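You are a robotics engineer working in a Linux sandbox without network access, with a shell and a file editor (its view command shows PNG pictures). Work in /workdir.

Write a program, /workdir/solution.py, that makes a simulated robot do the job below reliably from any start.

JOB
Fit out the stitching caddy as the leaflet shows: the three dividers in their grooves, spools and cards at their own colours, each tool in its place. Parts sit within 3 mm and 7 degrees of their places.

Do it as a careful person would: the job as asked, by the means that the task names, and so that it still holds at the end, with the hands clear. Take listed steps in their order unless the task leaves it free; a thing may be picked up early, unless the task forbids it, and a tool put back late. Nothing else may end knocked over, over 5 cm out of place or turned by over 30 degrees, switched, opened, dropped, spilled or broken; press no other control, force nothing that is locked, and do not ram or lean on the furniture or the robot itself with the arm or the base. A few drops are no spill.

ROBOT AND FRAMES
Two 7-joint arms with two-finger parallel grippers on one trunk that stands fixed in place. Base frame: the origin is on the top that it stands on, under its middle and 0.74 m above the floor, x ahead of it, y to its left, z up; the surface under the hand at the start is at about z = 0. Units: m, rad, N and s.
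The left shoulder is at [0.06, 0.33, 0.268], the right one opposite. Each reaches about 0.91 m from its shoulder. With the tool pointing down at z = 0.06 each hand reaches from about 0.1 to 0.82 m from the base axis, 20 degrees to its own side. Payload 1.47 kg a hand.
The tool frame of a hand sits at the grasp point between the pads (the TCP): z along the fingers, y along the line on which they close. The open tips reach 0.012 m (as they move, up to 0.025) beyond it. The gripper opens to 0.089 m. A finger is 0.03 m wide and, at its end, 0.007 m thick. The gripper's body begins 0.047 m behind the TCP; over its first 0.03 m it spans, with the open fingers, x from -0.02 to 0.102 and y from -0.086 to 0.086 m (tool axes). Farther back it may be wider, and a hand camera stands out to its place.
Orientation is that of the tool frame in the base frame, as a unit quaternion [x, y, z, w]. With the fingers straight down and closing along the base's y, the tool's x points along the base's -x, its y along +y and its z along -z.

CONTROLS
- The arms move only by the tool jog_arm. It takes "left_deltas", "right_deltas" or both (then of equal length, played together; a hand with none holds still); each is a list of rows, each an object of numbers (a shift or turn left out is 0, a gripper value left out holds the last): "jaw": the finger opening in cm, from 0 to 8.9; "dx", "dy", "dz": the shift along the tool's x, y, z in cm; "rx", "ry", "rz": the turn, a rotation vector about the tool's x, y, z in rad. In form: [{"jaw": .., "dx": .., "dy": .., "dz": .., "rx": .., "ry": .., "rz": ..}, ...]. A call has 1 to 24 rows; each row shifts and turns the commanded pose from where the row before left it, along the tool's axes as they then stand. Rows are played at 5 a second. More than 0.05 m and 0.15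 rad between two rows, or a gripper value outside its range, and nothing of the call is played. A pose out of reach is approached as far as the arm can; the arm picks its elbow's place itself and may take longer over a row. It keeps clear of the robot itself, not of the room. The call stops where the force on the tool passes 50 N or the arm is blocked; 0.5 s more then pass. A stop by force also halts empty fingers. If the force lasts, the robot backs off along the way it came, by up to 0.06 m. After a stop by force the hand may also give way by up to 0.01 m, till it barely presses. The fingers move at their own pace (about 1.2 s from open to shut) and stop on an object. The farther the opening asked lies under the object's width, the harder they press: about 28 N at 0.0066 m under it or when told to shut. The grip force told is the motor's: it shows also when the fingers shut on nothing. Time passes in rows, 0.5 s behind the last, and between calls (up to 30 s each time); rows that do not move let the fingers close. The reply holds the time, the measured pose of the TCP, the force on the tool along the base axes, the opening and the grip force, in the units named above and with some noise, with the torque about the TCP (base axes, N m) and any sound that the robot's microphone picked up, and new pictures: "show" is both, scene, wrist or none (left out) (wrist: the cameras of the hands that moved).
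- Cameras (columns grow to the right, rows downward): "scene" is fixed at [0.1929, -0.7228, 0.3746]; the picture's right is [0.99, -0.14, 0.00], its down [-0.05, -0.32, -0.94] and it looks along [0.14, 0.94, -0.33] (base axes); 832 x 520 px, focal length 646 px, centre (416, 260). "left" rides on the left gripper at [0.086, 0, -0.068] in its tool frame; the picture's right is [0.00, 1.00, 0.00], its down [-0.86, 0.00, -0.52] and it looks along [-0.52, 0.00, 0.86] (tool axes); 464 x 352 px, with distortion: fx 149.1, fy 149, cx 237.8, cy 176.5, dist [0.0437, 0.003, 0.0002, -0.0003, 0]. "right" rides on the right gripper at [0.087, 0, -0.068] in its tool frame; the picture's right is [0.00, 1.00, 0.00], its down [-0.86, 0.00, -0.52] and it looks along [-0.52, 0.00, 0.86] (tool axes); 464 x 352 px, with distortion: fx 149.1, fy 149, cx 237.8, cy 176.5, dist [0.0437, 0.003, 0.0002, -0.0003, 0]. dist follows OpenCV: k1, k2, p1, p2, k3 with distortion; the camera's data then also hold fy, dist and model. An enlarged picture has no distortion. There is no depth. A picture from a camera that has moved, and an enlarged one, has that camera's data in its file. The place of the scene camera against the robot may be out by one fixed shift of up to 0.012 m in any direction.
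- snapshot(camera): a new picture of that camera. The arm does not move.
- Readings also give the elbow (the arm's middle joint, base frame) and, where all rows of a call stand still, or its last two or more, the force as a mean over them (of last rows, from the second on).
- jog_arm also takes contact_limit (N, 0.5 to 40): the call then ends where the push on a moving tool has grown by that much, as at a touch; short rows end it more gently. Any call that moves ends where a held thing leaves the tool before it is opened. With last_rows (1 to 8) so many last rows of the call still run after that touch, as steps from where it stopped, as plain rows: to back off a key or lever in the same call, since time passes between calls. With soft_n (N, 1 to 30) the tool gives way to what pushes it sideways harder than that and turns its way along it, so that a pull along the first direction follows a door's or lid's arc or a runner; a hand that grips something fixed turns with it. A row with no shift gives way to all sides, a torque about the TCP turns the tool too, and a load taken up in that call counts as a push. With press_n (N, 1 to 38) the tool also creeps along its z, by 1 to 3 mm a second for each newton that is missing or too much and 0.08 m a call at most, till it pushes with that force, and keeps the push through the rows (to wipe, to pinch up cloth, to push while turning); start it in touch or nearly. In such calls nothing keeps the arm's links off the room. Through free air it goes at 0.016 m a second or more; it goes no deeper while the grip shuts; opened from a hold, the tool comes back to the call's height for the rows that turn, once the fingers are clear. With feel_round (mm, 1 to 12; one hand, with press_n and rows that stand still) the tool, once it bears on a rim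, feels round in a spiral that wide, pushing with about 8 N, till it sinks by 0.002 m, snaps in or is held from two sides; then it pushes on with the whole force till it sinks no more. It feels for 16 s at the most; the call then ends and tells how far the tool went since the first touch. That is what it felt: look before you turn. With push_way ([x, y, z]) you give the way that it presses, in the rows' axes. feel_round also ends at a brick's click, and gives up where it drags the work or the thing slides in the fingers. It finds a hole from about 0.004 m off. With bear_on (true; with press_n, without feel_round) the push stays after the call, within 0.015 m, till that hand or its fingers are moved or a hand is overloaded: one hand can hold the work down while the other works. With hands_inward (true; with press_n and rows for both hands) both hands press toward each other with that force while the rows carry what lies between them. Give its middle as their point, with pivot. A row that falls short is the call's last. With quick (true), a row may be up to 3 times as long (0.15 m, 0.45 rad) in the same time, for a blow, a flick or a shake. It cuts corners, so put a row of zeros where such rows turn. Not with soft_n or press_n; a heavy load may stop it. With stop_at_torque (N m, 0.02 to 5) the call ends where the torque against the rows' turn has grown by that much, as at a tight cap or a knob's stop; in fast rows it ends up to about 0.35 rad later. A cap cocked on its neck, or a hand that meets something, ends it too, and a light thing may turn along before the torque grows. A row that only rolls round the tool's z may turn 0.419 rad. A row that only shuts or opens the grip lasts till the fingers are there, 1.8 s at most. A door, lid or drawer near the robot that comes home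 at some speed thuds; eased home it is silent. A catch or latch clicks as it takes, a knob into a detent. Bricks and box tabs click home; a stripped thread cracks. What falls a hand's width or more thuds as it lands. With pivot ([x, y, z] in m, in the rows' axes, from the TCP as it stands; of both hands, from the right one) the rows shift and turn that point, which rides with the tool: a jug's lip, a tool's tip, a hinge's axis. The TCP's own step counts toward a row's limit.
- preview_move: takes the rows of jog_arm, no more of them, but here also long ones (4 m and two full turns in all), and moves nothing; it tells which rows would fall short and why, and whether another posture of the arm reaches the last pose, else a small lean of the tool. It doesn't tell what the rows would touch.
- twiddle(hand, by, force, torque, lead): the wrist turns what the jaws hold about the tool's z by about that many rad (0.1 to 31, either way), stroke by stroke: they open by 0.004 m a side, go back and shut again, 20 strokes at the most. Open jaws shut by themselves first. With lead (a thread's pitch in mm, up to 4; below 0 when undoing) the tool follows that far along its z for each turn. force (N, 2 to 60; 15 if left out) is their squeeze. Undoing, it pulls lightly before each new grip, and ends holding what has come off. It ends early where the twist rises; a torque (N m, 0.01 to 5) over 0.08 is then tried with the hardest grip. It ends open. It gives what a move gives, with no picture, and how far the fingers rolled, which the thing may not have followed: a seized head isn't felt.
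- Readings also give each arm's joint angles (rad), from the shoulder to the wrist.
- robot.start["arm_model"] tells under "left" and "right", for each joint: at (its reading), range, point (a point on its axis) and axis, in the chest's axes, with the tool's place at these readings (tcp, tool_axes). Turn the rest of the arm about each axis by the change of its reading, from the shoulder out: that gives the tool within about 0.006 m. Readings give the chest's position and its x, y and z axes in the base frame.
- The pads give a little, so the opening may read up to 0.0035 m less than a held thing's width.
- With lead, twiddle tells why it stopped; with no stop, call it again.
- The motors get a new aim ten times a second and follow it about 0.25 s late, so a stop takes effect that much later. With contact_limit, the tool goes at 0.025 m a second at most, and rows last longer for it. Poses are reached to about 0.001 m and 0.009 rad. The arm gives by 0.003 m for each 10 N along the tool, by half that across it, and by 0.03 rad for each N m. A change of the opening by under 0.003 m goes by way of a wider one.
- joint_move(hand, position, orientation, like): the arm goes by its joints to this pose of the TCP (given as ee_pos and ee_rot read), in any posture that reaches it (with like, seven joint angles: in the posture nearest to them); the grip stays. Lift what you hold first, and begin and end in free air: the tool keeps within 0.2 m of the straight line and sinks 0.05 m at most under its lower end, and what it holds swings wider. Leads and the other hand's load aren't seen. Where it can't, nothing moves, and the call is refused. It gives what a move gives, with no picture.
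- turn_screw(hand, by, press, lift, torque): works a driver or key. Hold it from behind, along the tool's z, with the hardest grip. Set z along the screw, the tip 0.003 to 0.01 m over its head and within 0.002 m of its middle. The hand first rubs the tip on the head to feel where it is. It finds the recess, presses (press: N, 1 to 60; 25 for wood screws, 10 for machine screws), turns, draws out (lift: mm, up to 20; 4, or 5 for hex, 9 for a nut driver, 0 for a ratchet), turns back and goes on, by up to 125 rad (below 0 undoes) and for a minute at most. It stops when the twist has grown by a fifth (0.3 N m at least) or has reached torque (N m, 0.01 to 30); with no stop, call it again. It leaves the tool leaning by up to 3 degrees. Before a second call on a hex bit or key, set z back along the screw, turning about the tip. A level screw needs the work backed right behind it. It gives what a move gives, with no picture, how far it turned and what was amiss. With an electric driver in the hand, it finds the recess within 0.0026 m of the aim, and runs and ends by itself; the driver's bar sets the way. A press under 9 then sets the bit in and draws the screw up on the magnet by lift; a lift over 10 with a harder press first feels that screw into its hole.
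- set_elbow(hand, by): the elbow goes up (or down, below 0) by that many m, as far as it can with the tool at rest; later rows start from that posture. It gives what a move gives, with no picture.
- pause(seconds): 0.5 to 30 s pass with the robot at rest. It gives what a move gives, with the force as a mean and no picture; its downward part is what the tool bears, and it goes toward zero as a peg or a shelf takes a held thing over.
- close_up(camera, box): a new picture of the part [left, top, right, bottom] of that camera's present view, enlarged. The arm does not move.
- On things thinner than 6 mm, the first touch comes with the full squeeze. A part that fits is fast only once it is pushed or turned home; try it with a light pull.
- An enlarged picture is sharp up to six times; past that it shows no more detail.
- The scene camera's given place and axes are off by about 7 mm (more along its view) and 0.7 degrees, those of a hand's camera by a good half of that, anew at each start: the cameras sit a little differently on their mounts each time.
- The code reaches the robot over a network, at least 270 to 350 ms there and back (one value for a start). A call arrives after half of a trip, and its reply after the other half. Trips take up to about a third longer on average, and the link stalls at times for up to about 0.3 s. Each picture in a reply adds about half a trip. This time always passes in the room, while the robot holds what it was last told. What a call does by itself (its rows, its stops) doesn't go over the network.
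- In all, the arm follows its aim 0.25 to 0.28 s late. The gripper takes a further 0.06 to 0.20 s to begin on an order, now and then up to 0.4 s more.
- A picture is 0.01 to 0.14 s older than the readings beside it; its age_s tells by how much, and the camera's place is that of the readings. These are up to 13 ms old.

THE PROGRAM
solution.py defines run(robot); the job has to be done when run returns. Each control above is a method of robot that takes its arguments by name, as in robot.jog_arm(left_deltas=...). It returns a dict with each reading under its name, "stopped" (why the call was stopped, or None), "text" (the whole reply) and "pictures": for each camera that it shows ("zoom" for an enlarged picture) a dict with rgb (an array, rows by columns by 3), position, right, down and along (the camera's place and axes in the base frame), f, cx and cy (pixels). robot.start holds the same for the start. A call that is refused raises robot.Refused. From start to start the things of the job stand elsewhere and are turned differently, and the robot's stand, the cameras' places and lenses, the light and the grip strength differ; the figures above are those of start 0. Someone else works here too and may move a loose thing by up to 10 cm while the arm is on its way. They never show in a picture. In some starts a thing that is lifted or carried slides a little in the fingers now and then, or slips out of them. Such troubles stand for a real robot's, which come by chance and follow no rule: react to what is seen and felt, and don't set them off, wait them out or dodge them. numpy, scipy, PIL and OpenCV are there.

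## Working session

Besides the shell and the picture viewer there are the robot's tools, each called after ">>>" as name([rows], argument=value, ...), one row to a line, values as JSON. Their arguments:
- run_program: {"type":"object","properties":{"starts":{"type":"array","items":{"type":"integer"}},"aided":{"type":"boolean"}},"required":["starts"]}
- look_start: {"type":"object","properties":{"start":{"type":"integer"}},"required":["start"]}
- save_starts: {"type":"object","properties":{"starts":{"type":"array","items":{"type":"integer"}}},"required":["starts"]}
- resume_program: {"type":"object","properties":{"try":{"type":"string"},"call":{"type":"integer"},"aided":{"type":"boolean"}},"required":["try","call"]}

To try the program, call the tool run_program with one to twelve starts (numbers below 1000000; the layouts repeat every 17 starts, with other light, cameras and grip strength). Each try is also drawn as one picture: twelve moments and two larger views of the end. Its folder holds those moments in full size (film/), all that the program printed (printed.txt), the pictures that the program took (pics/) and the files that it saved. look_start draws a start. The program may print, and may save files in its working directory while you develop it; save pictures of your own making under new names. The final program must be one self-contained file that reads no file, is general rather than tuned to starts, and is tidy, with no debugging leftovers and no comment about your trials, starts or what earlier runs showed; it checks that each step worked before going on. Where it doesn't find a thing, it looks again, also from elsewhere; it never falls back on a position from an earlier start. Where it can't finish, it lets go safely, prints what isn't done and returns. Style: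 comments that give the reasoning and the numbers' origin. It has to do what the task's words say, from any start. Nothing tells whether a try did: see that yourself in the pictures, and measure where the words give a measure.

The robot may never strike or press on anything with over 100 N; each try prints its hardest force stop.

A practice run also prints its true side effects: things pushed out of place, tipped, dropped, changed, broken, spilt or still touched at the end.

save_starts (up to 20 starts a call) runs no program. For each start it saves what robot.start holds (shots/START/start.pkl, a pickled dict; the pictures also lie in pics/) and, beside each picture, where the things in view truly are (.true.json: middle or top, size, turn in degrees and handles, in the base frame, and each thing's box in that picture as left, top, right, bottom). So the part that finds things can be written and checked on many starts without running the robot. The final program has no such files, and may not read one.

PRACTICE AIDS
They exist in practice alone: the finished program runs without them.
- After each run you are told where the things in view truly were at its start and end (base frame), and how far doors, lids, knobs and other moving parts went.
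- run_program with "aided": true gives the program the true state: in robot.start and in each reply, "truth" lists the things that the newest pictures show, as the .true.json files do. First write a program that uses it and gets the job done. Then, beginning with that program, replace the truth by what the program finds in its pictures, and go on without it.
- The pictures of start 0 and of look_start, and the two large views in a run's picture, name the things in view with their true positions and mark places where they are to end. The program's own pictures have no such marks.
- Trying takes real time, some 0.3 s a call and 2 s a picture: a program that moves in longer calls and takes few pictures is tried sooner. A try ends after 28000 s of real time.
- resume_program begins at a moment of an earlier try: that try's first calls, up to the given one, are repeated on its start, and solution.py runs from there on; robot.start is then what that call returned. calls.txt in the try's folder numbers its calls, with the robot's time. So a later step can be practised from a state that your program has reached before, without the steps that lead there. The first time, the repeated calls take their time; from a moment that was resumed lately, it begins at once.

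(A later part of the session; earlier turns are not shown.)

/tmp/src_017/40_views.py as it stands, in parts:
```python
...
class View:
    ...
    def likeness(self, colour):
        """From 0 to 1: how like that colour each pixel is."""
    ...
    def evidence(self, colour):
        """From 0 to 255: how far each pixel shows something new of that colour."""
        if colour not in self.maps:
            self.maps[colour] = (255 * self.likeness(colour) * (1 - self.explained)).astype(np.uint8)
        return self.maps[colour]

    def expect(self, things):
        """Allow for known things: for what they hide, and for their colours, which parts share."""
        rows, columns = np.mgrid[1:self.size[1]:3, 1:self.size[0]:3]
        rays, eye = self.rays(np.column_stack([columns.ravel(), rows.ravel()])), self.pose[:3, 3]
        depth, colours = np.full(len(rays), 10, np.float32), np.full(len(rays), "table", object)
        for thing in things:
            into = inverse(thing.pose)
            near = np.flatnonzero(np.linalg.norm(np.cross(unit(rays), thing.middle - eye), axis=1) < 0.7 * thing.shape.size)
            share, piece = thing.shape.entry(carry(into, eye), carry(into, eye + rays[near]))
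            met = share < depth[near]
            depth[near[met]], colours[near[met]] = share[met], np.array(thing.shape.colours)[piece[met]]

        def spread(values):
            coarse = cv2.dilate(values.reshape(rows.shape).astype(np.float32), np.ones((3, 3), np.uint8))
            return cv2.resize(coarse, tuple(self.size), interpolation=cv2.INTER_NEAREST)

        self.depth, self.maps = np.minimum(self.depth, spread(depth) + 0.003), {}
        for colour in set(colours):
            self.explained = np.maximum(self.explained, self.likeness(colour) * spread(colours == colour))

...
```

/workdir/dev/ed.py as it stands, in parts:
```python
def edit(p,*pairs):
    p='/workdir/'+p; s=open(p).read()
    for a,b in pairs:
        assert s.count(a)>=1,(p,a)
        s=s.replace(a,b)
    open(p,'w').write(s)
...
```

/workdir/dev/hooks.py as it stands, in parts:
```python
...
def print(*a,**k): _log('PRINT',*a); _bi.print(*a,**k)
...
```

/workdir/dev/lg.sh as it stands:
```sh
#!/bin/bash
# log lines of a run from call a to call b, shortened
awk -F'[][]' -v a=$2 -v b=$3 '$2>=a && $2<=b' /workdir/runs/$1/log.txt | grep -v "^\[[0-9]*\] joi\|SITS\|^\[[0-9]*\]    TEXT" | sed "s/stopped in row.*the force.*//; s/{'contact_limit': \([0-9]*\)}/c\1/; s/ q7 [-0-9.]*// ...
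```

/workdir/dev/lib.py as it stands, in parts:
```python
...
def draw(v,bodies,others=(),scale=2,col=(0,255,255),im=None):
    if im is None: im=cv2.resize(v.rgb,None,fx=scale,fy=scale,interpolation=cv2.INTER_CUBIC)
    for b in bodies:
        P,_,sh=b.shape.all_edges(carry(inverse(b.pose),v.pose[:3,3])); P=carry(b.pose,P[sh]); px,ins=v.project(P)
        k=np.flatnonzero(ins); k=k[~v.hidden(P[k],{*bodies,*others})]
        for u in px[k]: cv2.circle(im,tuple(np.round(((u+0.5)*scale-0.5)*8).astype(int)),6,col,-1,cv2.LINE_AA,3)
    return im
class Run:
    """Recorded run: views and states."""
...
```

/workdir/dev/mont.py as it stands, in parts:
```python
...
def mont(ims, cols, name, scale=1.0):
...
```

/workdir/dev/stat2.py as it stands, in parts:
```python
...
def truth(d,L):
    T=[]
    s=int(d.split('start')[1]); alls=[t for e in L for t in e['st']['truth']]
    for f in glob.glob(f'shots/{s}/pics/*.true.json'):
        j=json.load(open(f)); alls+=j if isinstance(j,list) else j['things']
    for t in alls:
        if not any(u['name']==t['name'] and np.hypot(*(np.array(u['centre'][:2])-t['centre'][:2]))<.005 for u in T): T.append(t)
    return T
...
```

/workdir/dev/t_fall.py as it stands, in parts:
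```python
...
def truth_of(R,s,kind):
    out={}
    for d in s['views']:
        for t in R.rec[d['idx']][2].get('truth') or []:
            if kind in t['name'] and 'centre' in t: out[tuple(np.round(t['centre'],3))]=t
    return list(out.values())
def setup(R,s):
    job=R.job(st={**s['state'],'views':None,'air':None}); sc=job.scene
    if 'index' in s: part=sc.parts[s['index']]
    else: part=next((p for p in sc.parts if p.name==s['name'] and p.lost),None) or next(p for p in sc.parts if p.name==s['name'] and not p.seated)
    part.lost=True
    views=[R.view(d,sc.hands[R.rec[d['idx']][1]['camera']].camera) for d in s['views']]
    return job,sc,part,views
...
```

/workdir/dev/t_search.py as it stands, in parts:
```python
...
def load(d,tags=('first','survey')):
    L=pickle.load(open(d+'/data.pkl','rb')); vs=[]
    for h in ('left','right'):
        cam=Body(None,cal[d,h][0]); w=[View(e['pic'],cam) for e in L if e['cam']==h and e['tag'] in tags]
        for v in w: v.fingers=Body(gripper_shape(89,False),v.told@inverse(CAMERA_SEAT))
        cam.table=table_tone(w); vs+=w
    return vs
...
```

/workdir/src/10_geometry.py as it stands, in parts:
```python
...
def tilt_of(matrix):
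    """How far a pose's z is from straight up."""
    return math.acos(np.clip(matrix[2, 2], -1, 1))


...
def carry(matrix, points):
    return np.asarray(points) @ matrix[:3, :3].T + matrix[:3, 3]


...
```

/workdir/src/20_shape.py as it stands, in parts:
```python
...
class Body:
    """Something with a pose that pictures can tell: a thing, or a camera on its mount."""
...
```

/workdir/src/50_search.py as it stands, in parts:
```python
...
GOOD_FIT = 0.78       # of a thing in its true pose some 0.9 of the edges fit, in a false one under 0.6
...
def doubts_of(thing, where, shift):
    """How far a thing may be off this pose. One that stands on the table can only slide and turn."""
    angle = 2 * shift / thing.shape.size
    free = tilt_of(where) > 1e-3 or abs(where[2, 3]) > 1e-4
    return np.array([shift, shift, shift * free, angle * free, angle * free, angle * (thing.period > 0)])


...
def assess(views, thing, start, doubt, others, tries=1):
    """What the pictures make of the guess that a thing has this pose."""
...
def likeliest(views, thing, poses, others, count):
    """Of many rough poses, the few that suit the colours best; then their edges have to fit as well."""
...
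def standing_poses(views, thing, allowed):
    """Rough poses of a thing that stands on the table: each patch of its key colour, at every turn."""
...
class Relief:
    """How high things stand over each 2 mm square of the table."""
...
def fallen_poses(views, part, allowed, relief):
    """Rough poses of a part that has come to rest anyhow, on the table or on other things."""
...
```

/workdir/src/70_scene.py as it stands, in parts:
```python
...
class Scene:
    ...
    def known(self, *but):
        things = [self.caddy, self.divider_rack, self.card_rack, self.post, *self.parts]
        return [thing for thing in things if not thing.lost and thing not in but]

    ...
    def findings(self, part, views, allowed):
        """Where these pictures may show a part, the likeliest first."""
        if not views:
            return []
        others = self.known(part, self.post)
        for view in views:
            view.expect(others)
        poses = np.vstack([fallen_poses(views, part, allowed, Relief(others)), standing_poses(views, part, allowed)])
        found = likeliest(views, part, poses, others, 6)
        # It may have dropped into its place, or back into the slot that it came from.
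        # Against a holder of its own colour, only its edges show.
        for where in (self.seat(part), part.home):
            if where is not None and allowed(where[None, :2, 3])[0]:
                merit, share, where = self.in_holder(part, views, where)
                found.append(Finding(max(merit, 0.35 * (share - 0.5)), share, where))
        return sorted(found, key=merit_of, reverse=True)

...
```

View /workdir/dev/a.png

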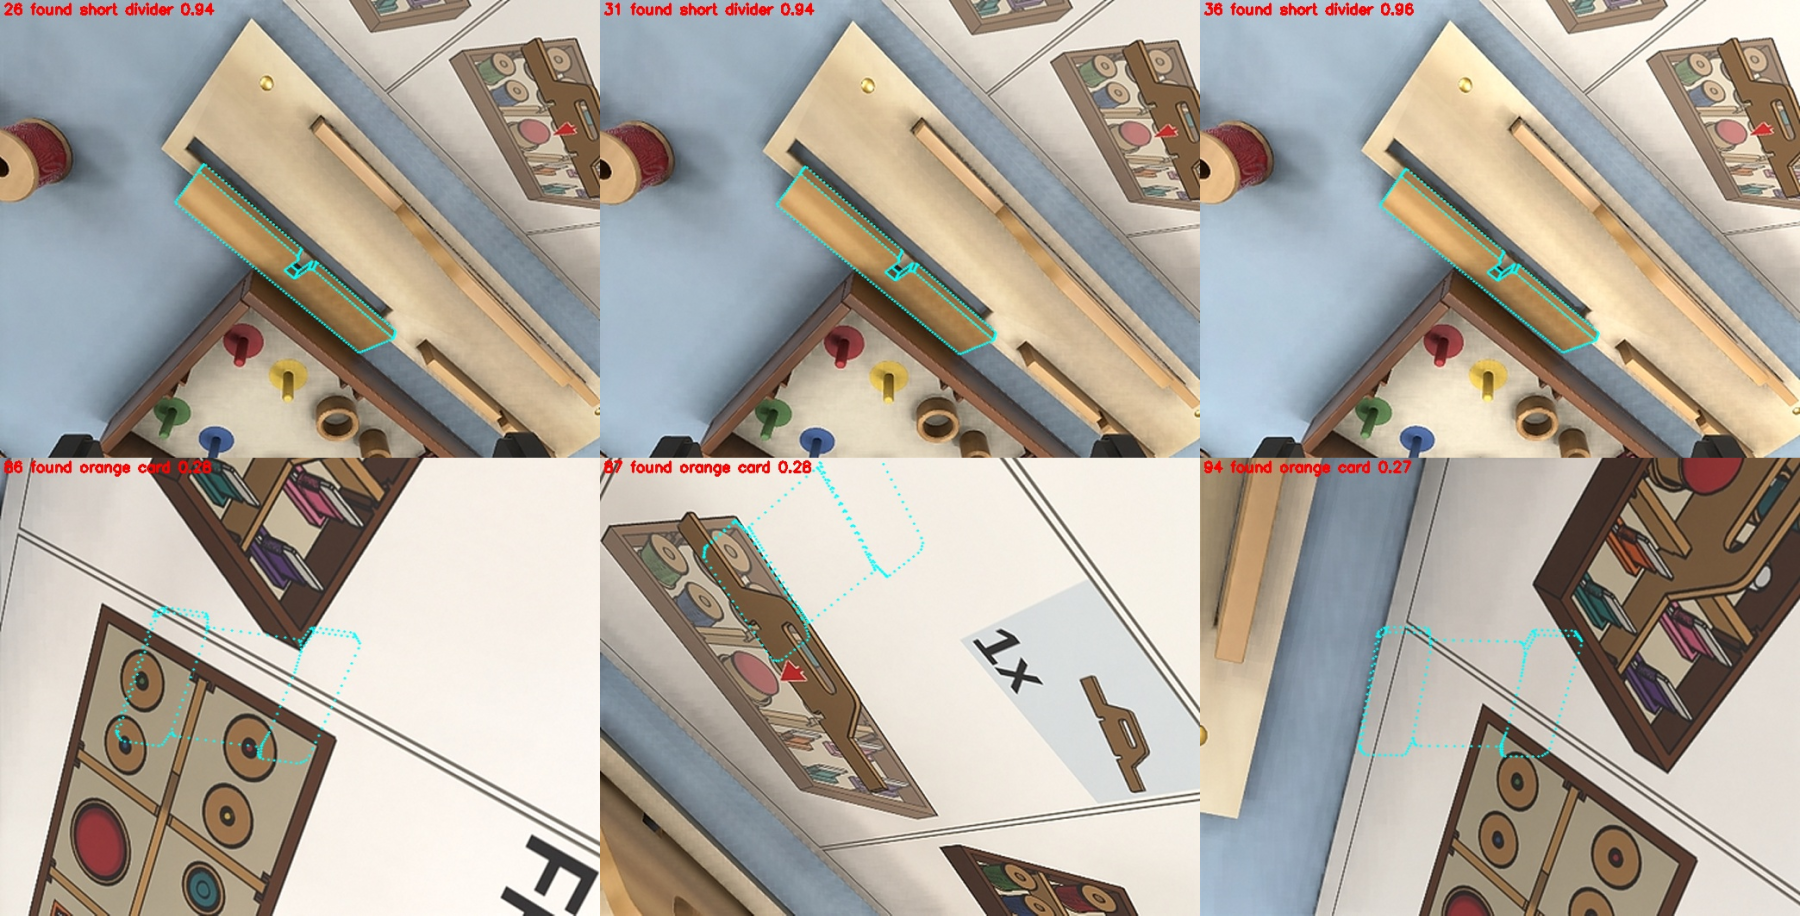

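```bash
cd /workdir; dev/lg.sh 021_start10 400 690 330 | grep  "search\|DROP\|found"; cat > /tmp/t1.py <<'E'
from t_fall import *
R=Run('021_start10'); S=pickle.load(open('runs/021_start10/searches.pkl','rb'))
for k,s in enumerate(S):
    if 400<s['n']<690:
        print(k,s['n'],s['name'],len(s['views']),[(np.round(t['centre']*1000).tolist(),t['tilt'],t['yaw']) for t in truth_of(R,s,'card')])
E
cp /tmp/t1.py dev/t_tmp.py; python3 dev/t_tmp.py | cut -c1-330
```

```text
[412] DROP orange card
[435]   search orange card 12 [(0.13,0.4,[578.0,-102.0,7.0],98),(0.12,0.4,[549.0,47.0,8.0],90),(0.11,0.43,[619.0,-112.0,5.0],93),(0.11,0.34,[538.0,-165.0,5.0],96)] cpu 165 TRUE off [-285.4,47.2,19.2] tilt 54 yaw -91.0
[446]   search orange card 3 [(0.02,0.28,[570.0,-103.0,7.0],90),(0.02,0.22,[565.0,-130.0,23.0],0),(0.0,0.0,[569.0,-109.0,1.0],97)] cpu 166 TRUE off [-277.1,48.4,19.3] tilt 54 yaw -91.0
[446]   fit#86 found q=0.28
[459]   search orange card 3 [(0.06,0.28,[560.0,87.0,6.0],93),(0.04,0.2,[528.0,39.0,12.0],86),(0.02,0.34,[535.0,68.0,23.0],0),(0.02,0.21,[529.0,62.0,4.0],87)] cpu 168 TRUE off [-266.9,-141.7,20.2] tilt 54 yaw -91.0
[459]   fit#87 found q=0.28
[471]   search orange card 3 [] cpu 169 
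[491]   search orange card 12 [(0.08,0.3,[532.0,-85.0,9.0],86),(0.07,0.29,[533.0,-38.0,7.0],92),(0.05,0.44,[287.0,-61.0,30.0],19),(0.0,0.3,[332.0,-201.0,23.0],5)] cpu 179 TRUE off [-239.0,30.5,17.2] tilt 54 yaw -91.0
[502]   search orange card 3 [(0.05,0.27,[533.0,-90.0,3.0],84),(0.03,0.19,[533.0,-81.0,11.0],90),(0.03,0.21,[534.0,-64.0,9.0],96),(0.02,0.29,[526.0,-121.0,7.0],89)] cpu 181 TRUE off [-240.0,35.1,22.5] tilt 54 yaw -91.0
[502]   fit#94 found q=0.27
[513]   search orange card 3 [(0.04,0.19,[525.0,-29.0,5.0],97),(0.03,0.23,[535.0,-72.0,6.0],73),(0.02,0.22,[536.0,-47.0,4.0],89),(0.01,0.28,[523.0,-26.0,10.0],91)] cpu 183 TRUE off [-232.2,-25.6,21.3] tilt 54 yaw -91.0
[513]   fit#95 found q=0.19
[524]   search orange card 3 [(0.06,0.28,[295.0,-50.0,35.0],63),(0.06,0.28,[292.0,-52.0,36.0],24),(0.06,0.26,[295.0,-50.0,34.0],61),(0.05,0.24,[299.0,-57.0,41.0],83)] cpu 188 TRUE off [-1.9,-5.0,-9.5] tilt 54 yaw -91.0
[524]   fit#99 found q=0.28
[547]   search orange card 16 [(0.13,0.43,[534.0,-94.0,3.0],99),(0.09,0.36,[537.0,-92.0,9.0],106),(0.07,0.42,[538.0,-105.0,8.0],86),(0.04,0.28,[539.0,-33.0,6.0],93)] cpu 197 TRUE off [-241.0,38.6,23.4] tilt 54 yaw -91.0
[558]   search orange card 3 [(0.0,0.0,[536.0,-121.0,2.0],94),(0.0,0.0,[534.0,-84.0,3.0],86),(0.0,0.0,[571.0,-103.0,-3.0],94),(0.0,0.0,[530.0,-72.0,3.0],99)] cpu 199 TRUE off [-243.2,66.2,24.4] tilt 54 yaw -91.0
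[558]   fit#106 found q=0.00
[569]   search orange card 3 [(0.04,0.24,[526.0,-22.0,12.0],79),(0.03,0.15,[528.0,-3.0,8.0],95),(0.02,0.26,[525.0,-28.0,19.0],70),(0.0,0.0,[530.0,-28.0,-0.0],109)] cpu 201 TRUE off [-232.8,-33.2,14.0] tilt 54 yaw -91.0
[569]   fit#107 found q=0.24
[592]   search orange card 16 [(0.1,0.38,[536.0,-108.0,2.0],93),(0.09,0.42,[524.0,181.0,3.0],93),(0.06,0.31,[560.0,109.0,3.0],104),(0.03,0.59,[290.0,-61.0,31.0],1)] cpu 212 TRUE off [-242.7,53.1,23.9] tilt 54 yaw -91.0
[603]   search orange card 3 [(0.07,0.3,[526.0,-73.0,7.0],92),(0.04,0.24,[538.0,-79.0,10.0],111),(0.03,0.22,[537.0,-132.0,8.0],89),(0.0,0.0,[528.0,-129.0,4.0],108)] cpu 214 TRUE off [-233.5,17.5,19.2] tilt 54 yaw -91.0
[603]   fit#114 found q=0.30
[615]   search orange card 3 [(0.03,0.25,[517.0,170.0,5.0],87),(0.02,0.22,[522.0,168.0,5.0],89),(0.0,0.0,[520.0,152.0,-6.0],106),(0.0,0.0,[525.0,218.0,1.0],113)] cpu 216 TRUE off [-224.4,-225.1,20.9] tilt 54 yaw -91.0
[615]   fit#115 found q=0.25
[626]   search orange card 3 [(0.03,0.24,[530.0,90.0,4.0],95),(0.0,0.0,[559.0,70.0,0.0],99),(0.0,0.0,[562.0,100.0,7.0],96)] cpu 218 TRUE off [-236.6,-145.3,21.7] tilt 54 yaw -91.0
[626]   fit#116 found q=0.24
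[649]   search orange card 16 [(0.13,0.43,[528.0,-87.0,10.0],109),(0.08,0.52,[574.0,-113.0,2.0],91),(0.06,0.49,[588.0,-16.0,4.0],85),(0.04,0.54,[286.0,-59.0,30.0],6)] cpu 226 TRUE off [-235.3,32.3,15.8] tilt 54 yaw -91.0
[660]   search orange card 3 [(0.06,0.26,[524.0,-87.0,7.0],97),(0.04,0.22,[533.0,-84.0,10.0],90),(0.04,0.19,[533.0,-80.0,8.0],94),(0.0,0.0,[538.0,-122.0,-2.0],103)] cpu 228 TRUE off [-231.5,32.1,19.3] tilt 54 yaw -91.0
[660]   fit#123 found q=0.26
[671]   search orange card 3 [(0.05,0.29,[535.0,-119.0,11.0],85),(0.04,0.25,[535.0,-110.0,7.0],99),(0.02,0.22,[566.0,-97.0,3.0],84),(-0.0,0.22,[574.0,-127.0,2.0],102)] cpu 230 TRUE off [-242.2,63.6,14.8] tilt 54 yaw -91.0
[671]   fit#124 found q=0.29
[682]   search orange card 3 [(0.04,0.3,[571.0,-38.0,17.0],77)] cpu 231 TRUE off [-277.6,-17.2,8.9] tilt 54 yaw -91.0
[682]   fit#125 found q=0.30
10 435 orange card 12 [([0.0, -0.0, 0.0, 0.0, -0.0, 0.0, 0.0, -0.0, 0.0, 0.0, -0.0, 0.0, 0.0, -0.0, 0.0, 0.0, -0.0, 0.0, 0.0, -0.0, 0.0, 0.0, -0.0, 0.0, 0.0, -0.0, 0.0, 0.0, -0.0, 0.0, 0.0, -0.0, 0.0, 0.0, -0.0, 0.0, 0.0, -0.0, 0.0, 0.0, -0.0, 0.0, 0.0, -0.0, 0.0, 0.0, -0.0, 0.0, 0.0, -0.0, 0.0, 0.0, -0.0, 0.0, 0.0, -0.0, 0.0, 0
11 446 orange card 3 [([0.0, -0.0, 0.0, 0.0, -0.0, 0.0, 0.0, -0.0, 0.0, 0.0, -0.0, 0.0, 0.0, -0.0, 0.0, 0.0, -0.0, 0.0, 0.0, -0.0, 0.0, 0.0, -0.0, 0.0, 0.0, -0.0, 0.0, 0.0, -0.0, 0.0, 0.0, -0.0, 0.0, 0.0, -0.0, 0.0, 0.0, -0.0, 0.0, 0.0, -0.0, 0.0, 0.0, -0.0, 0.0, 0.0, -0.0, 0.0, 0.0, -0.0, 0.0, 0.0, -0.0, 0.0, 0.0, -0.0, 0.0, 0.
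12 459 orange card 3 [([0.0, -0.0, 0.0, 0.0, -0.0, 0.0, 0.0, -0.0, 0.0, 0.0, -0.0, 0.0, 0.0, -0.0, 0.0, 0.0, -0.0, 0.0, 0.0, -0.0, 0.0, 0.0, -0.0, 0.0, 0.0, -0.0, 0.0, 0.0, -0.0, 0.0, 0.0, -0.0, 0.0, 0.0, -0.0, 0.0, 0.0, -0.0, 0.0, 0.0, -0.0, 0.0, 0.0, -0.0, 0.0, 0.0, -0.0, 0.0, 0.0, -0.0, 0.0, 0.0, -0.0, 0.0, 0.0, -0.0, 0.0, 0.
13 471 orange card 3 [([0.0, -0.0, 0.0, 0.0, -0.0, 0.0, 0.0, -0.0, 0.0, 0.0, -0.0, 0.0, 0.0, -0.0, 0.0, 0.0, -0.0, 0.0, 0.0, -0.0, 0.0, 0.0, -0.0, 0.0, 0.0, -0.0, 0.0, 0.0, -0.0, 0.0, 0.0, -0.0, 0.0, 0.0, -0.0, 0.0, 0.0, -0.0, 0.0, 0.0, -0.0, 0.0, 0.0, -0.0, 0.0, 0.0, -0.0, 0.0, 0.0, -0.0, 0.0, 0.0, -0.0, 0.0, 0.0, -0.0, 0.0, 0.
14 491 orange card 12 [([0.0, -0.0, 0.0, 0.0, -0.0, 0.0, 0.0, -0.0, 0.0, 0.0, -0.0, 0.0, 0.0, -0.0, 0.0, 0.0, -0.0, 0.0, 0.0, -0.0, 0.0, 0.0, -0.0, 0.0, 0.0, -0.0, 0.0, 0.0, -0.0, 0.0, 0.0, -0.0, 0.0, 0.0, -0.0, 0.0, 0.0, -0.0, 0.0, 0.0, -0.0, 0.0, 0.0, -0.0, 0.0, 0.0, -0.0, 0.0, 0.0, -0.0, 0.0, 0.0, -0.0, 0.0, 0.0, -0.0, 0.0, 0
15 502 orange card 3 [([0.0, -0.0, 0.0, 0.0, -0.0, 0.0, 0.0, -0.0, 0.0, 0.0, -0.0, 0.0, 0.0, -0.0, 0.0, 0.0, -0.0, 0.0, 0.0, -0.0, 0.0, 0.0, -0.0, 0.0, 0.0, -0.0, 0.0, 0.0, -0.0, 0.0, 0.0, -0.0, 0.0, 0.0, -0.0, 0.0, 0.0, -0.0, 0.0, 0.0, -0.0, 0.0, 0.0, -0.0, 0.0, 0.0, -0.0, 0.0, 0.0, -0.0, 0.0, 0.0, -0.0, 0.0, 0.0, -0.0, 0.0, 0.
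16 513 orange card 3 [([0.0, -0.0, 0.0, 0.0, -0.0, 0.0, 0.0, -0.0, 0.0, 0.0, -0.0, 0.0, 0.0, -0.0, 0.0, 0.0, -0.0, 0.0, 0.0, -0.0, 0.0, 0.0, -0.0, 0.0, 0.0, -0.0, 0.0, 0.0, -0.0, 0.0, 0.0, -0.0, 0.0, 0.0, -0.0, 0.0, 0.0, -0.0, 0.0, 0.0, -0.0, 0.0, 0.0, -0.0, 0.0, 0.0, -0.0, 0.0, 0.0, -0.0, 0.0, 0.0, -0.0, 0.0, 0.0, -0.0, 0.0, 0.
17 524 orange card 3 [([0.0, -0.0, 0.0, 0.0, -0.0, 0.0, 0.0, -0.0, 0.0, 0.0, -0.0, 0.0, 0.0, -0.0, 0.0, 0.0, -0.0, 0.0, 0.0, -0.0, 0.0, 0.0, -0.0, 0.0, 0.0, -0.0, 0.0, 0.0, -0.0, 0.0, 0.0, -0.0, 0.0, 0.0, -0.0, 0.0, 0.0, -0.0, 0.0, 0.0, -0.0, 0.0, 0.0, -0.0, 0.0, 0.0, -0.0, 0.0, 0.0, -0.0, 0.0, 0.0, -0.0, 0.0, 0.0, -0.0, 0.0, 0.
18 547 orange card 16 [([0.0, -0.0, 0.0, 0.0, -0.0, 0.0, 0.0, -0.0, 0.0, 0.0, -0.0, 0.0, 0.0, -0.0, 0.0, 0.0, -0.0, 0.0, 0.0, -0.0, 0.0, 0.0, -0.0, 0.0, 0.0, -0.0, 0.0, 0.0, -0.0, 0.0, 0.0, -0.0, 0.0, 0.0, -0.0, 0.0, 0.0, -0.0, 0.0, 0.0, -0.0, 0.0, 0.0, -0.0, 0.0, 0.0, -0.0, 0.0, 0.0, -0.0, 0.0, 0.0, -0.0, 0.0, 0.0, -0.0, 0.0, 0
19 558 orange card 3 [([0.0, -0.0, 0.0, 0.0, -0.0, 0.0, 0.0, -0.0, 0.0, 0.0, -0.0, 0.0, 0.0, -0.0, 0.0, 0.0, -0.0, 0.0, 0.0, -0.0, 0.0, 0.0, -0.0, 0.0, 0.0, -0.0, 0.0, 0.0, -0.0, 0.0, 0.0, -0.0, 0.0, 0.0, -0.0, 0.0, 0.0, -0.0, 0.0, 0.0, -0.0, 0.0, 0.0, -0.0, 0.0, 0.0, -0.0, 0.0, 0.0, -0.0, 0.0, 0.0, -0.0, 0.0, 0.0, -0.0, 0.0, 0.
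20 569 orange card 3 [([0.0, -0.0, 0.0, 0.0, -0.0, 0.0, 0.0, -0.0, 0.0, 0.0, -0.0, 0.0, 0.0, -0.0, 0.0, 0.0, -0.0, 0.0, 0.0, -0.0, 0.0, 0.0, -0.0, 0.0, 0.0, -0.0, 0.0, 0.0, -0.0, 0.0, 0.0, -0.0, 0.0, 0.0, -0.0, 0.0, 0.0, -0.0, 0.0, 0.0, -0.0, 0.0, 0.0, -0.0, 0.0, 0.0, -0.0, 0.0, 0.0, -0.0, 0.0, 0.0, -0.0, 0.0, 0.0, -0.0, 0.0, 0.
21 592 orange card 16 [([0.0, -0.0, 0.0, 0.0, -0.0, 0.0, 0.0, -0.0, 0.0, 0.0, -0.0, 0.0, 0.0, -0.0, 0.0, 0.0, -0.0, 0.0, 0.0, -0.0, 0.0, 0.0, -0.0, 0.0, 0.0, -0.0, 0.0, 0.0, -0.0, 0.0, 0.0, -0.0, 0.0, 0.0, -0.0, 0.0, 0.0, -0.0, 0.0, 0.0, -0.0, 0.0, 0.0, -0.0, 0.0, 0.0, -0.0, 0.0, 0.0, -0.0, 0.0, 0.0, -0.0, 0.0, 0.0, -0.0, 0.0, 0
22 603 orange card 3 [([0.0, -0.0, 0.0, 0.0, -0.0, 0.0, 0.0, -0.0, 0.0, 0.0, -0.0, 0.0, 0.0, -0.0, 0.0, 0.0, -0.0, 0.0, 0.0, -0.0, 0.0, 0.0, -0.0, 0.0, 0.0, -0.0, 0.0, 0.0, -0.0, 0.0, 0.0, -0.0, 0.0, 0.0, -0.0, 0.0, 0.0, -0.0, 0.0, 0.0, -0.0, 0.0, 0.0, -0.0, 0.0, 0.0, -0.0, 0.0, 0.0, -0.0, 0.0, 0.0, -0.0, 0.0, 0.0, -0.0, 0.0, 0.
23 615 orange card 3 [([0.0, -0.0, 0.0, 0.0, -0.0, 0.0, 0.0, -0.0, 0.0, 0.0, -0.0, 0.0, 0.0, -0.0, 0.0, 0.0, -0.0, 0.0, 0.0, -0.0, 0.0, 0.0, -0.0, 0.0, 0.0, -0.0, 0.0, 0.0, -0.0, 0.0, 0.0, -0.0, 0.0, 0.0, -0.0, 0.0, 0.0, -0.0, 0.0, 0.0, -0.0, 0.0, 0.0, -0.0, 0.0, 0.0, -0.0, 0.0, 0.0, -0.0, 0.0, 0.0, -0.0, 0.0, 0.0, -0.0, 0.0, 0.
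24 626 orange card 3 [([0.0, -0.0, 0.0, 0.0, -0.0, 0.0, 0.0, -0.0, 0.0, 0.0, -0.0, 0.0, 0.0, -0.0, 0.0, 0.0, -0.0, 0.0, 0.0, -0.0, 0.0, 0.0, -0.0, 0.0, 0.0, -0.0, 0.0, 0.0, -0.0, 0.0, 0.0, -0.0, 0.0, 0.0, -0.0, 0.0, 0.0, -0.0, 0.0, 0.0, -0.0, 0.0, 0.0, -0.0, 0.0, 0.0, -0.0, 0.0, 0.0, -0.0, 0.0, 0.0, -0.0, 0.0, 0.0, -0.0, 0.0, 0.
25 649 orange card 16 [([0.0, -0.0, 0.0, 0.0, -0.0, 0.0, 0.0, -0.0, 0.0, 0.0, -0.0, 0.0, 0.0, -0.0, 0.0, 0.0, -0.0, 0.0, 0.0, -0.0, 0.0, 0.0, -0.0, 0.0, 0.0, -0.0, 0.0, 0.0, -0.0, 0.0, 0.0, -0.0, 0.0, 0.0, -0.0, 0.0, 0.0, -0.0, 0.0, 0.0, -0.0, 0.0, 0.0, -0.0, 0.0, 0.0, -0.0, 0.0, 0.0, -0.0, 0.0, 0.0, -0.0, 0.0, 0.0, -0.0, 0.0, 0
26 660 orange card 3 [([0.0, -0.0, 0.0, 0.0, -0.0, 0.0, 0.0, -0.0, 0.0, 0.0, -0.0, 0.0, 0.0, -0.0, 0.0, 0.0, -0.0, 0.0, 0.0, -0.0, 0.0, 0.0, -0.0, 0.0, 0.0, -0.0, 0.0, 0.0, -0.0, 0.0, 0.0, -0.0, 0.0, 0.0, -0.0, 0.0, 0.0, -0.0, 0.0, 0.0, -0.0, 0.0, 0.0, -0.0, 0.0, 0.0, -0.0, 0.0, 0.0, -0.0, 0.0, 0.0, -0.0, 0.0, 0.0, -0.0, 0.0, 0.
27 671 orange card 3 [([0.0, -0.0, 0.0, 0.0, -0.0, 0.0, 0.0, -0.0, 0.0, 0.0, -0.0, 0.0, 0.0, -0.0, 0.0, 0.0, -0.0, 0.0, 0.0, -0.0, 0.0, 0.0, -0.0, 0.0, 0.0, -0.0, 0.0, 0.0, -0.0, 0.0, 0.0, -0.0, 0.0, 0.0, -0.0, 0.0, 0.0, -0.0, 0.0, 0.0, -0.0, 0.0, 0.0, -0.0, 0.0, 0.0, -0.0, 0.0, 0.0, -0.0, 0.0, 0.0, -0.0, 0.0, 0.0, -0.0, 0.0, 0.
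28 682 orange card 3 [([0.0, -0.0, 0.0, 0.0, -0.0, 0.0, 0.0, -0.0, 0.0, 0.0, -0.0, 0.0, 0.0, -0.0, 0.0, 0.0, -0.0, 0.0, 0.0, -0.0, 0.0, 0.0, -0.0, 0.0, 0.0, -0.0, 0.0, 0.0, -0.0, 0.0, 0.0, -0.0, 0.0, 0.0, -0.0, 0.0, 0.0, -0.0, 0.0, 0.0, -0.0, 0.0, 0.0, -0.0, 0.0, 0.0, -0.0, 0.0, 0.0, -0.0, 0.0, 0.0, -0.0, 0.0, 0.0, -0.0, 0.0, 0.
```

```bash
cd /workdir; cat > dev/t_tmp.py <<'E'
from t_fall import *
R=Run('021_start10'); S=pickle.load(open('runs/021_start10/searches.pkl','rb'))
s=S[17]; job,sc,part,views=setup(R,s)
for v in views: v.expect(sc.known(part,sc.post))
ims=[draw(v,[sc.parts[6]],sc.known(part),1.3) for v in views]
ims+=[cv2.resize(np.dstack([v.evidence('orange'),v.evidence('white'),(v.explained*255).astype(np.uint8)]),None,fx=1.3,fy=1.3) for v in views]
mont(ims,3,'dev/a.png',0.9)
print([(np.round(np.array(t['centre'])*1000).tolist(),t['tilt'],t['yaw']) for t in truth_of(R,s,'card')])
E
python3 dev/t_tmp.py | cut -c1-330
```

```text
[([259.0, -203.0, 23.0], 0, -90.0), ([259.0, -157.0, 23.0], 0, -90.0), ([293.0, -55.0, 26.0], 54, -91.0), ([285.0, -94.0, 31.0], 180, -91.0)]
```

View /workdir/dev/a.png

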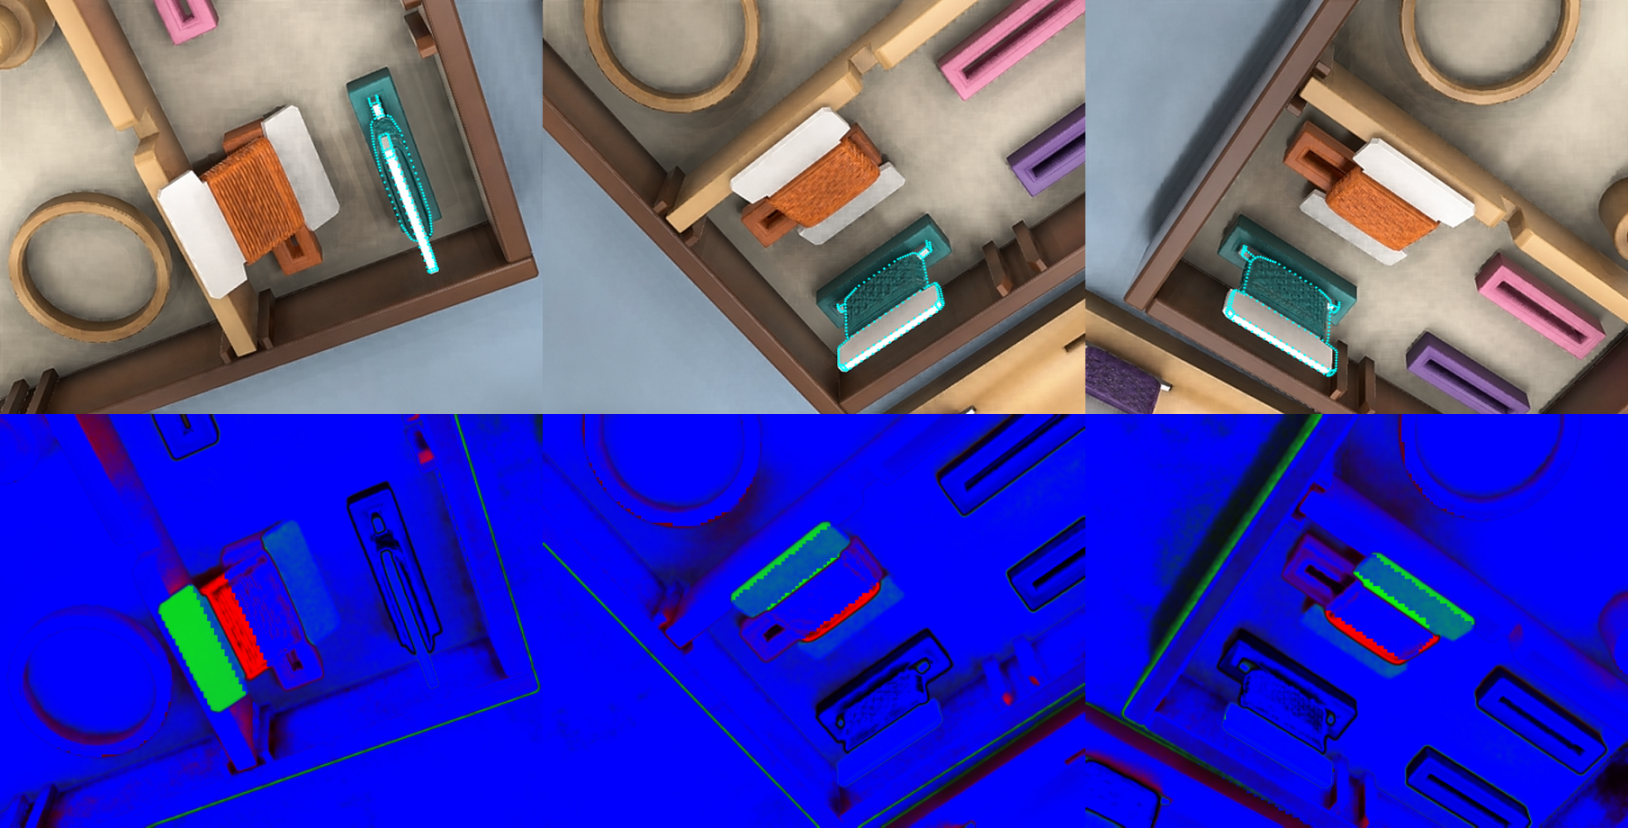

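```bash
cd /workdir; cp -r src /tmp/src_021; cat > dev/t_search.py <<'E'
"""t_search.py tag part/parts: findings on all recorded searches, against the truth."""
from t_fall import *
tag,me,n=sys.argv[1],int(sys.argv[2]),int(sys.argv[3])
cases=[]
for f in sorted(glob.glob('runs/*/searches.pkl')):
    name=f.split('/')[1]
    if name<'013': continue
    S=pickle.load(open(f,'rb')); seen=set()
    for k,s in enumerate(S):
        if 'index' in s and s['views'] and len(s['views'])<=12: cases.append((name,k))
out={}; R=None
for name in sorted({c[0] for c in cases})[me::n]:
    R=Run(name); S=pickle.load(open(f'runs/{name}/searches.pkl','rb')); seen=set()
    for k in [c[1] for c in cases if c[0]==name]:
        s=S[k]
        try: job,sc,part,views=setup(R,s)
        except Exception as e: continue
        kind={'spool':'spool','card':'card'}.get(part.name.split()[-1],part.name)
        tr=truth_of(R,s,kind)
        tr=[t for t in tr if all(math.dist(t['centre'],o.middle)>0.008 for o in sc.known(part) if o in sc.parts)]
        if not tr: continue
        c=np.array(tr[0]['centre']); key=(part.name,tuple(np.round(c/0.004)),len(views)>5)
        allowed=sc.within_reach
        if len(views)<6:
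            if not s['found']: continue
            f=carry(s['found'][0][2],part.shape.middle); c=np.array(min(tr,key=lambda t:math.dist(t['centre'],f))['centre'])
            if math.dist(f,c)>0.04: key=(part.name,'false',len(seen)//4)
            allowed=lambda sp:np.linalg.norm(sp-f[:2],axis=1)<part.shape.size/2+0.015
        if key in seen: continue
        seen.add(key); t0=time.time()
        r=sc.findings(part,views,allowed)
        rows=[]
        for x in r:
            m=carry(x.pose,part.shape.middle); t=min(tr,key=lambda t:math.dist(t['centre'],m))
            dt=abs(math.degrees(tilt_of(x.pose))-t['tilt']); 
            if part.reversible: dt=min(dt,abs(180-math.degrees(tilt_of(x.pose))-t['tilt']))
            rows.append((float(x.merit),x.share,math.dist(t['centre'],m)*1000,dt,m))
        out[name,k]=(part.name,len(views),key[1]=='false',rows,time.time()-t0)
        pickle.dump(out,open(f'/tmp/search_{tag}_{me}.pkl','wb'))
E
cat > dev/t_search_sum.py <<'E'
import pickle,glob,sys
def load(tag):
    o={}
    for f in glob.glob(f'/tmp/search_{tag}_*.pkl'): o.update(pickle.load(open(f,'rb')))
    return o
def verdict(e):
    name,n,false,rows,t=e
    if n>5:
        spots=[]
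        for m,q,d,dt,p in rows:
            if m>0.03 and all(((p-s)**2).sum()>0.03**2 for s in spots):
                spots.append(p)
                if d<20: return f'rank{len(spots)}'
        return 'MISS'
    acc=[r for r in rows if r[0]>0.06 and r[0]+r[1]>0.75]
    if not acc: return 'none' if false else 'MISS'
    return 'ok' if acc[0][2]<4 and acc[0][3]<12 else 'WRONG'
import collections
T=[load(t) for t in sys.argv[1:]]
for t,o in zip(sys.argv[1:],T): print(t,len(o),collections.Counter((e[1]>5,verdict(e)) for e in o.values()),'time',round(sum(e[4] for e in o.values())))
for k in sorted(T[0]):
    vs=[verdict(o[k]) if k in o else '-' for o in T]
    if any(v not in('ok','rank1','none','-') for v in vs):
        print(k,T[0][k][0],T[0][k][1],' || '.join(v+' '+' '.join(f'{r[0]:.2f}/{r[1]:.2f}/{r[2]:.0f}/{r[3]:.0f}' for r in o[k][3][:2]) if k in o else '-' for v,o in zip(vs,T)))
E
ls runs/*/searches.pkl | wc -l; for i in 0 1; do OMP_NUM_THREADS=1 OPENBLAS_NUM_THREADS=1 python3 dev/t_search.py old $i 2 & done; wait; python3 dev/t_search_sum.py old
```

```text
17
old 178 Counter({(False, 'ok'): 82, (True, 'rank1'): 81, (False, 'none'): 7, (True, 'rank2'): 3, (False, 'MISS'): 3, (True, 'MISS'): 1, (False, 'WRONG'): 1}) time 753
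('017_start0', 13) thimble 3 WRONG 0.30/0.46/1/13 0.28/0.45/1/12
('017_start0', 32) teal card 12 rank2 0.17/0.46/320/51 0.14/0.90/1/1
('017_start1', 11) orange card 12 rank2 0.15/0.47/382/79 0.14/0.90/1/1
('017_start2', 16) thimble 3 MISS 0.09/0.28/4/173 0.06/0.16/2/105
('018_start3', 19) orange card 3 MISS 0.11/0.36/2/10 0.11/0.39/2/3
('018_start6', 14) thimble 12 rank2 0.19/0.46/348/0 0.18/0.39/3/91
('021_start10', 10) orange card 12 MISS 0.13/0.40/290/28 0.12/0.40/276/36
('021_start10', 17) orange card 3 MISS 0.06/0.28/11/9 0.06/0.28/11/30
```

```bash
cd /workdir; cat > dev/t_tmp.py <<'E'
from t_fall import *
ims=[]
for name,k in (('018_start3',19),('017_start2',16),('017_start0',13)):
    R=Run(name); S=pickle.load(open(f'runs/{name}/searches.pkl','rb'))
    s=S[k]; job,sc,part,views=setup(R,s)
    ims+=[draw(v,[Body(part.shape,s['found'][0][2])],sc.known(part),1.3) for v in views]
    print(name,[(x['n'],x['name'],len(x['views']),[(round(float(f[0]),2),round(f[1],2)) for f in x['found'][:1]]) for x in S[k-1:k+4]])
mont(ims,3,'dev/a.png',0.8)
E
python3 dev/t_tmp.py | cut -c1-330
```

```text
018_start3 [(673, 'orange card', 12, [(0.12, 0.38)]), (684, 'orange card', 3, [(0.11, 0.36)]), (695, 'orange card', 3, []), (706, 'orange card', 3, [(0.04, 0.41)]), (728, 'orange card', 12, [(0.18, 0.45)])]
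017_start2 [(763, 'thimble', 12, [(0.42, 0.91)]), (775, 'thimble', 3, [(0.24, 0.77)]), (862, 'pincushion', 12, [(0.76, 0.97)]), (873, 'pincushion', 3, [(0.76, 0.94)]), (934, 'pincushion', 12, [(0.62, 0.91)])]
017_start0 [(711, 'thimble', 12, [(0.4, 0.84)]), (722, 'thimble', 3, [(0.24, 0.7)]), (763, 'thimble', 12, [(0.3, 0.86)]), (774, 'thimble', 3, [(0.21, 0.79)]), (875, 'thimble', 12, [(0.19, 0.47)])]
```

View /workdir/dev/a.png

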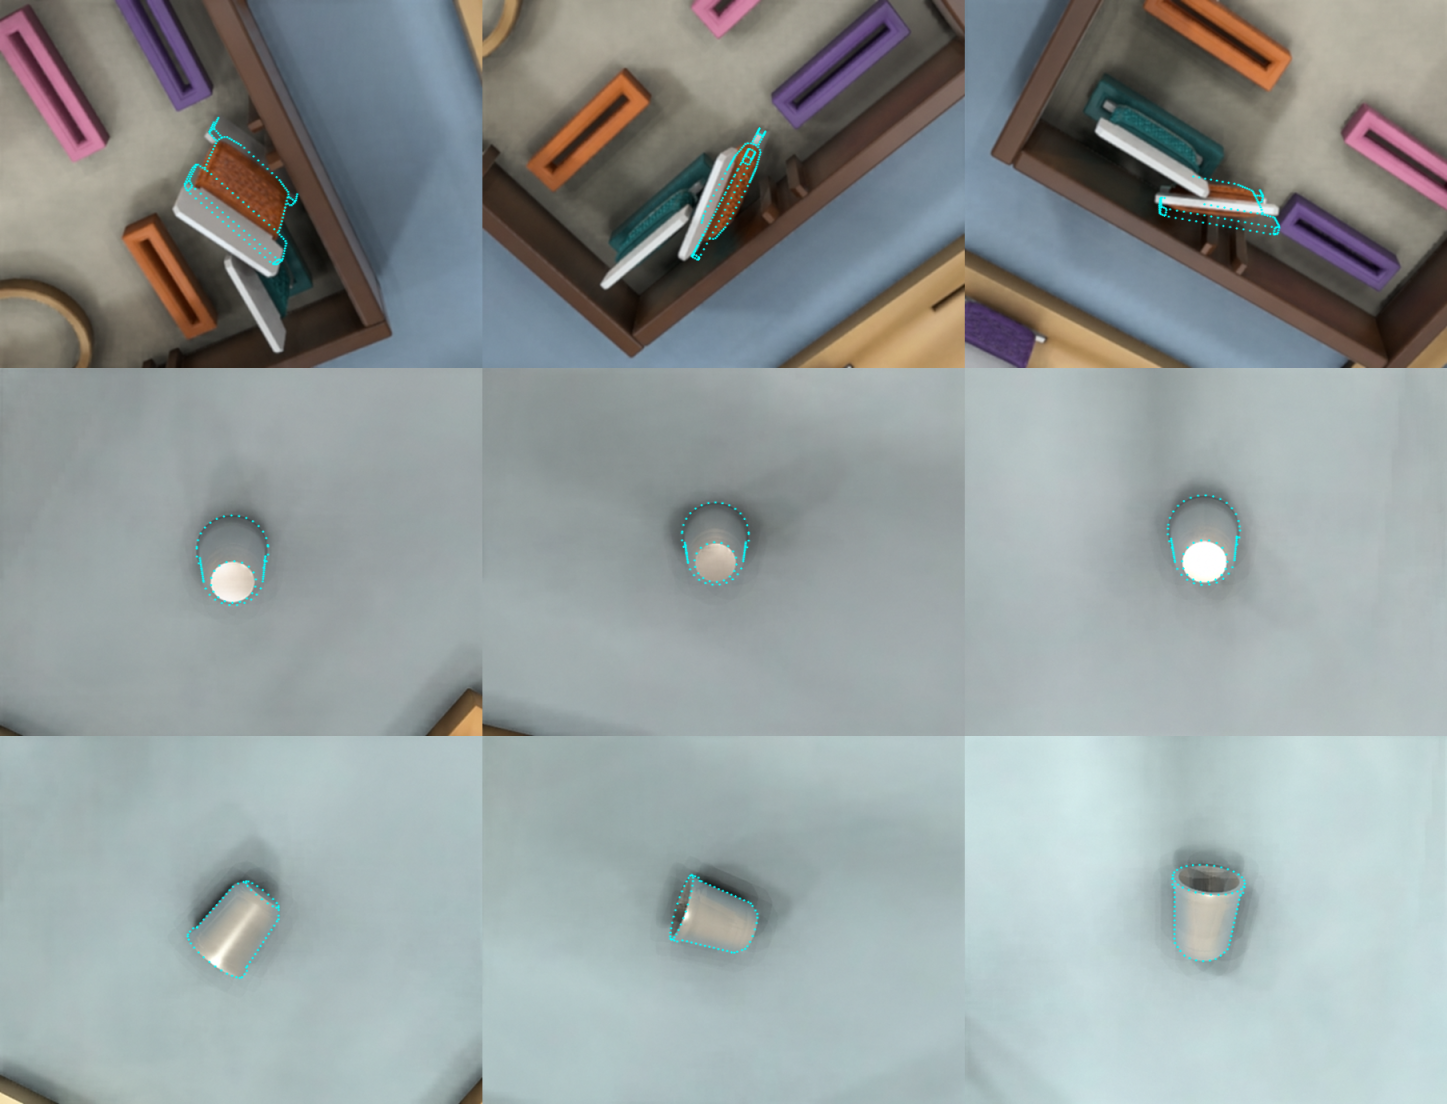

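```bash
cd /workdir; cat > /tmp/e.py <<'E'
import sys; sys.path.insert(0,'/workdir/dev')
from ed import *
edit('src/40_views.py',
('''        for colour in set(colours):
            self.explained = np.maximum(self.explained, self.likeness(colour) * spread(colours == colour))''',
'''        # Their colours are only partly discounted: a card may lie on its own holder.
        for colour in set(colours):
            self.explained = np.maximum(self.explained, 0.65 * self.likeness(colour) * spread(colours == colour))'''))
edit('src/70_scene.py',
('''        poses = np.vstack([fallen_poses(views, part, allowed, Relief(others)), standing_poses(views, part, allowed)])
        found = likeliest(views, part, poses, others, 6)
''','''        found = likeliest(views, part, fallen_poses(views, part, allowed, Relief(others)), others, 6)
        found += likeliest(views, part, standing_poses(views, part, allowed), others, 2)
        for rough in sorted(found, key=merit_of)[-2:]:
            if max(map(share_of, found)) < GOOD_FIT:
                found.append(assess(views, part, rough.pose, doubts_of(part, rough.pose, 0.003), others, tries=6))
'''))
E
python3 /tmp/e.py; for i in 0 1; do OMP_NUM_THREADS=1 OPENBLAS_NUM_THREADS=1 python3 dev/t_search.py a $i 2 & done; wait; python3 dev/t_search_sum.py old a
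```

```text
Still running in the background as job /tmp/bash_jobs.1000/71243a57f9fb (pid 7001).
```

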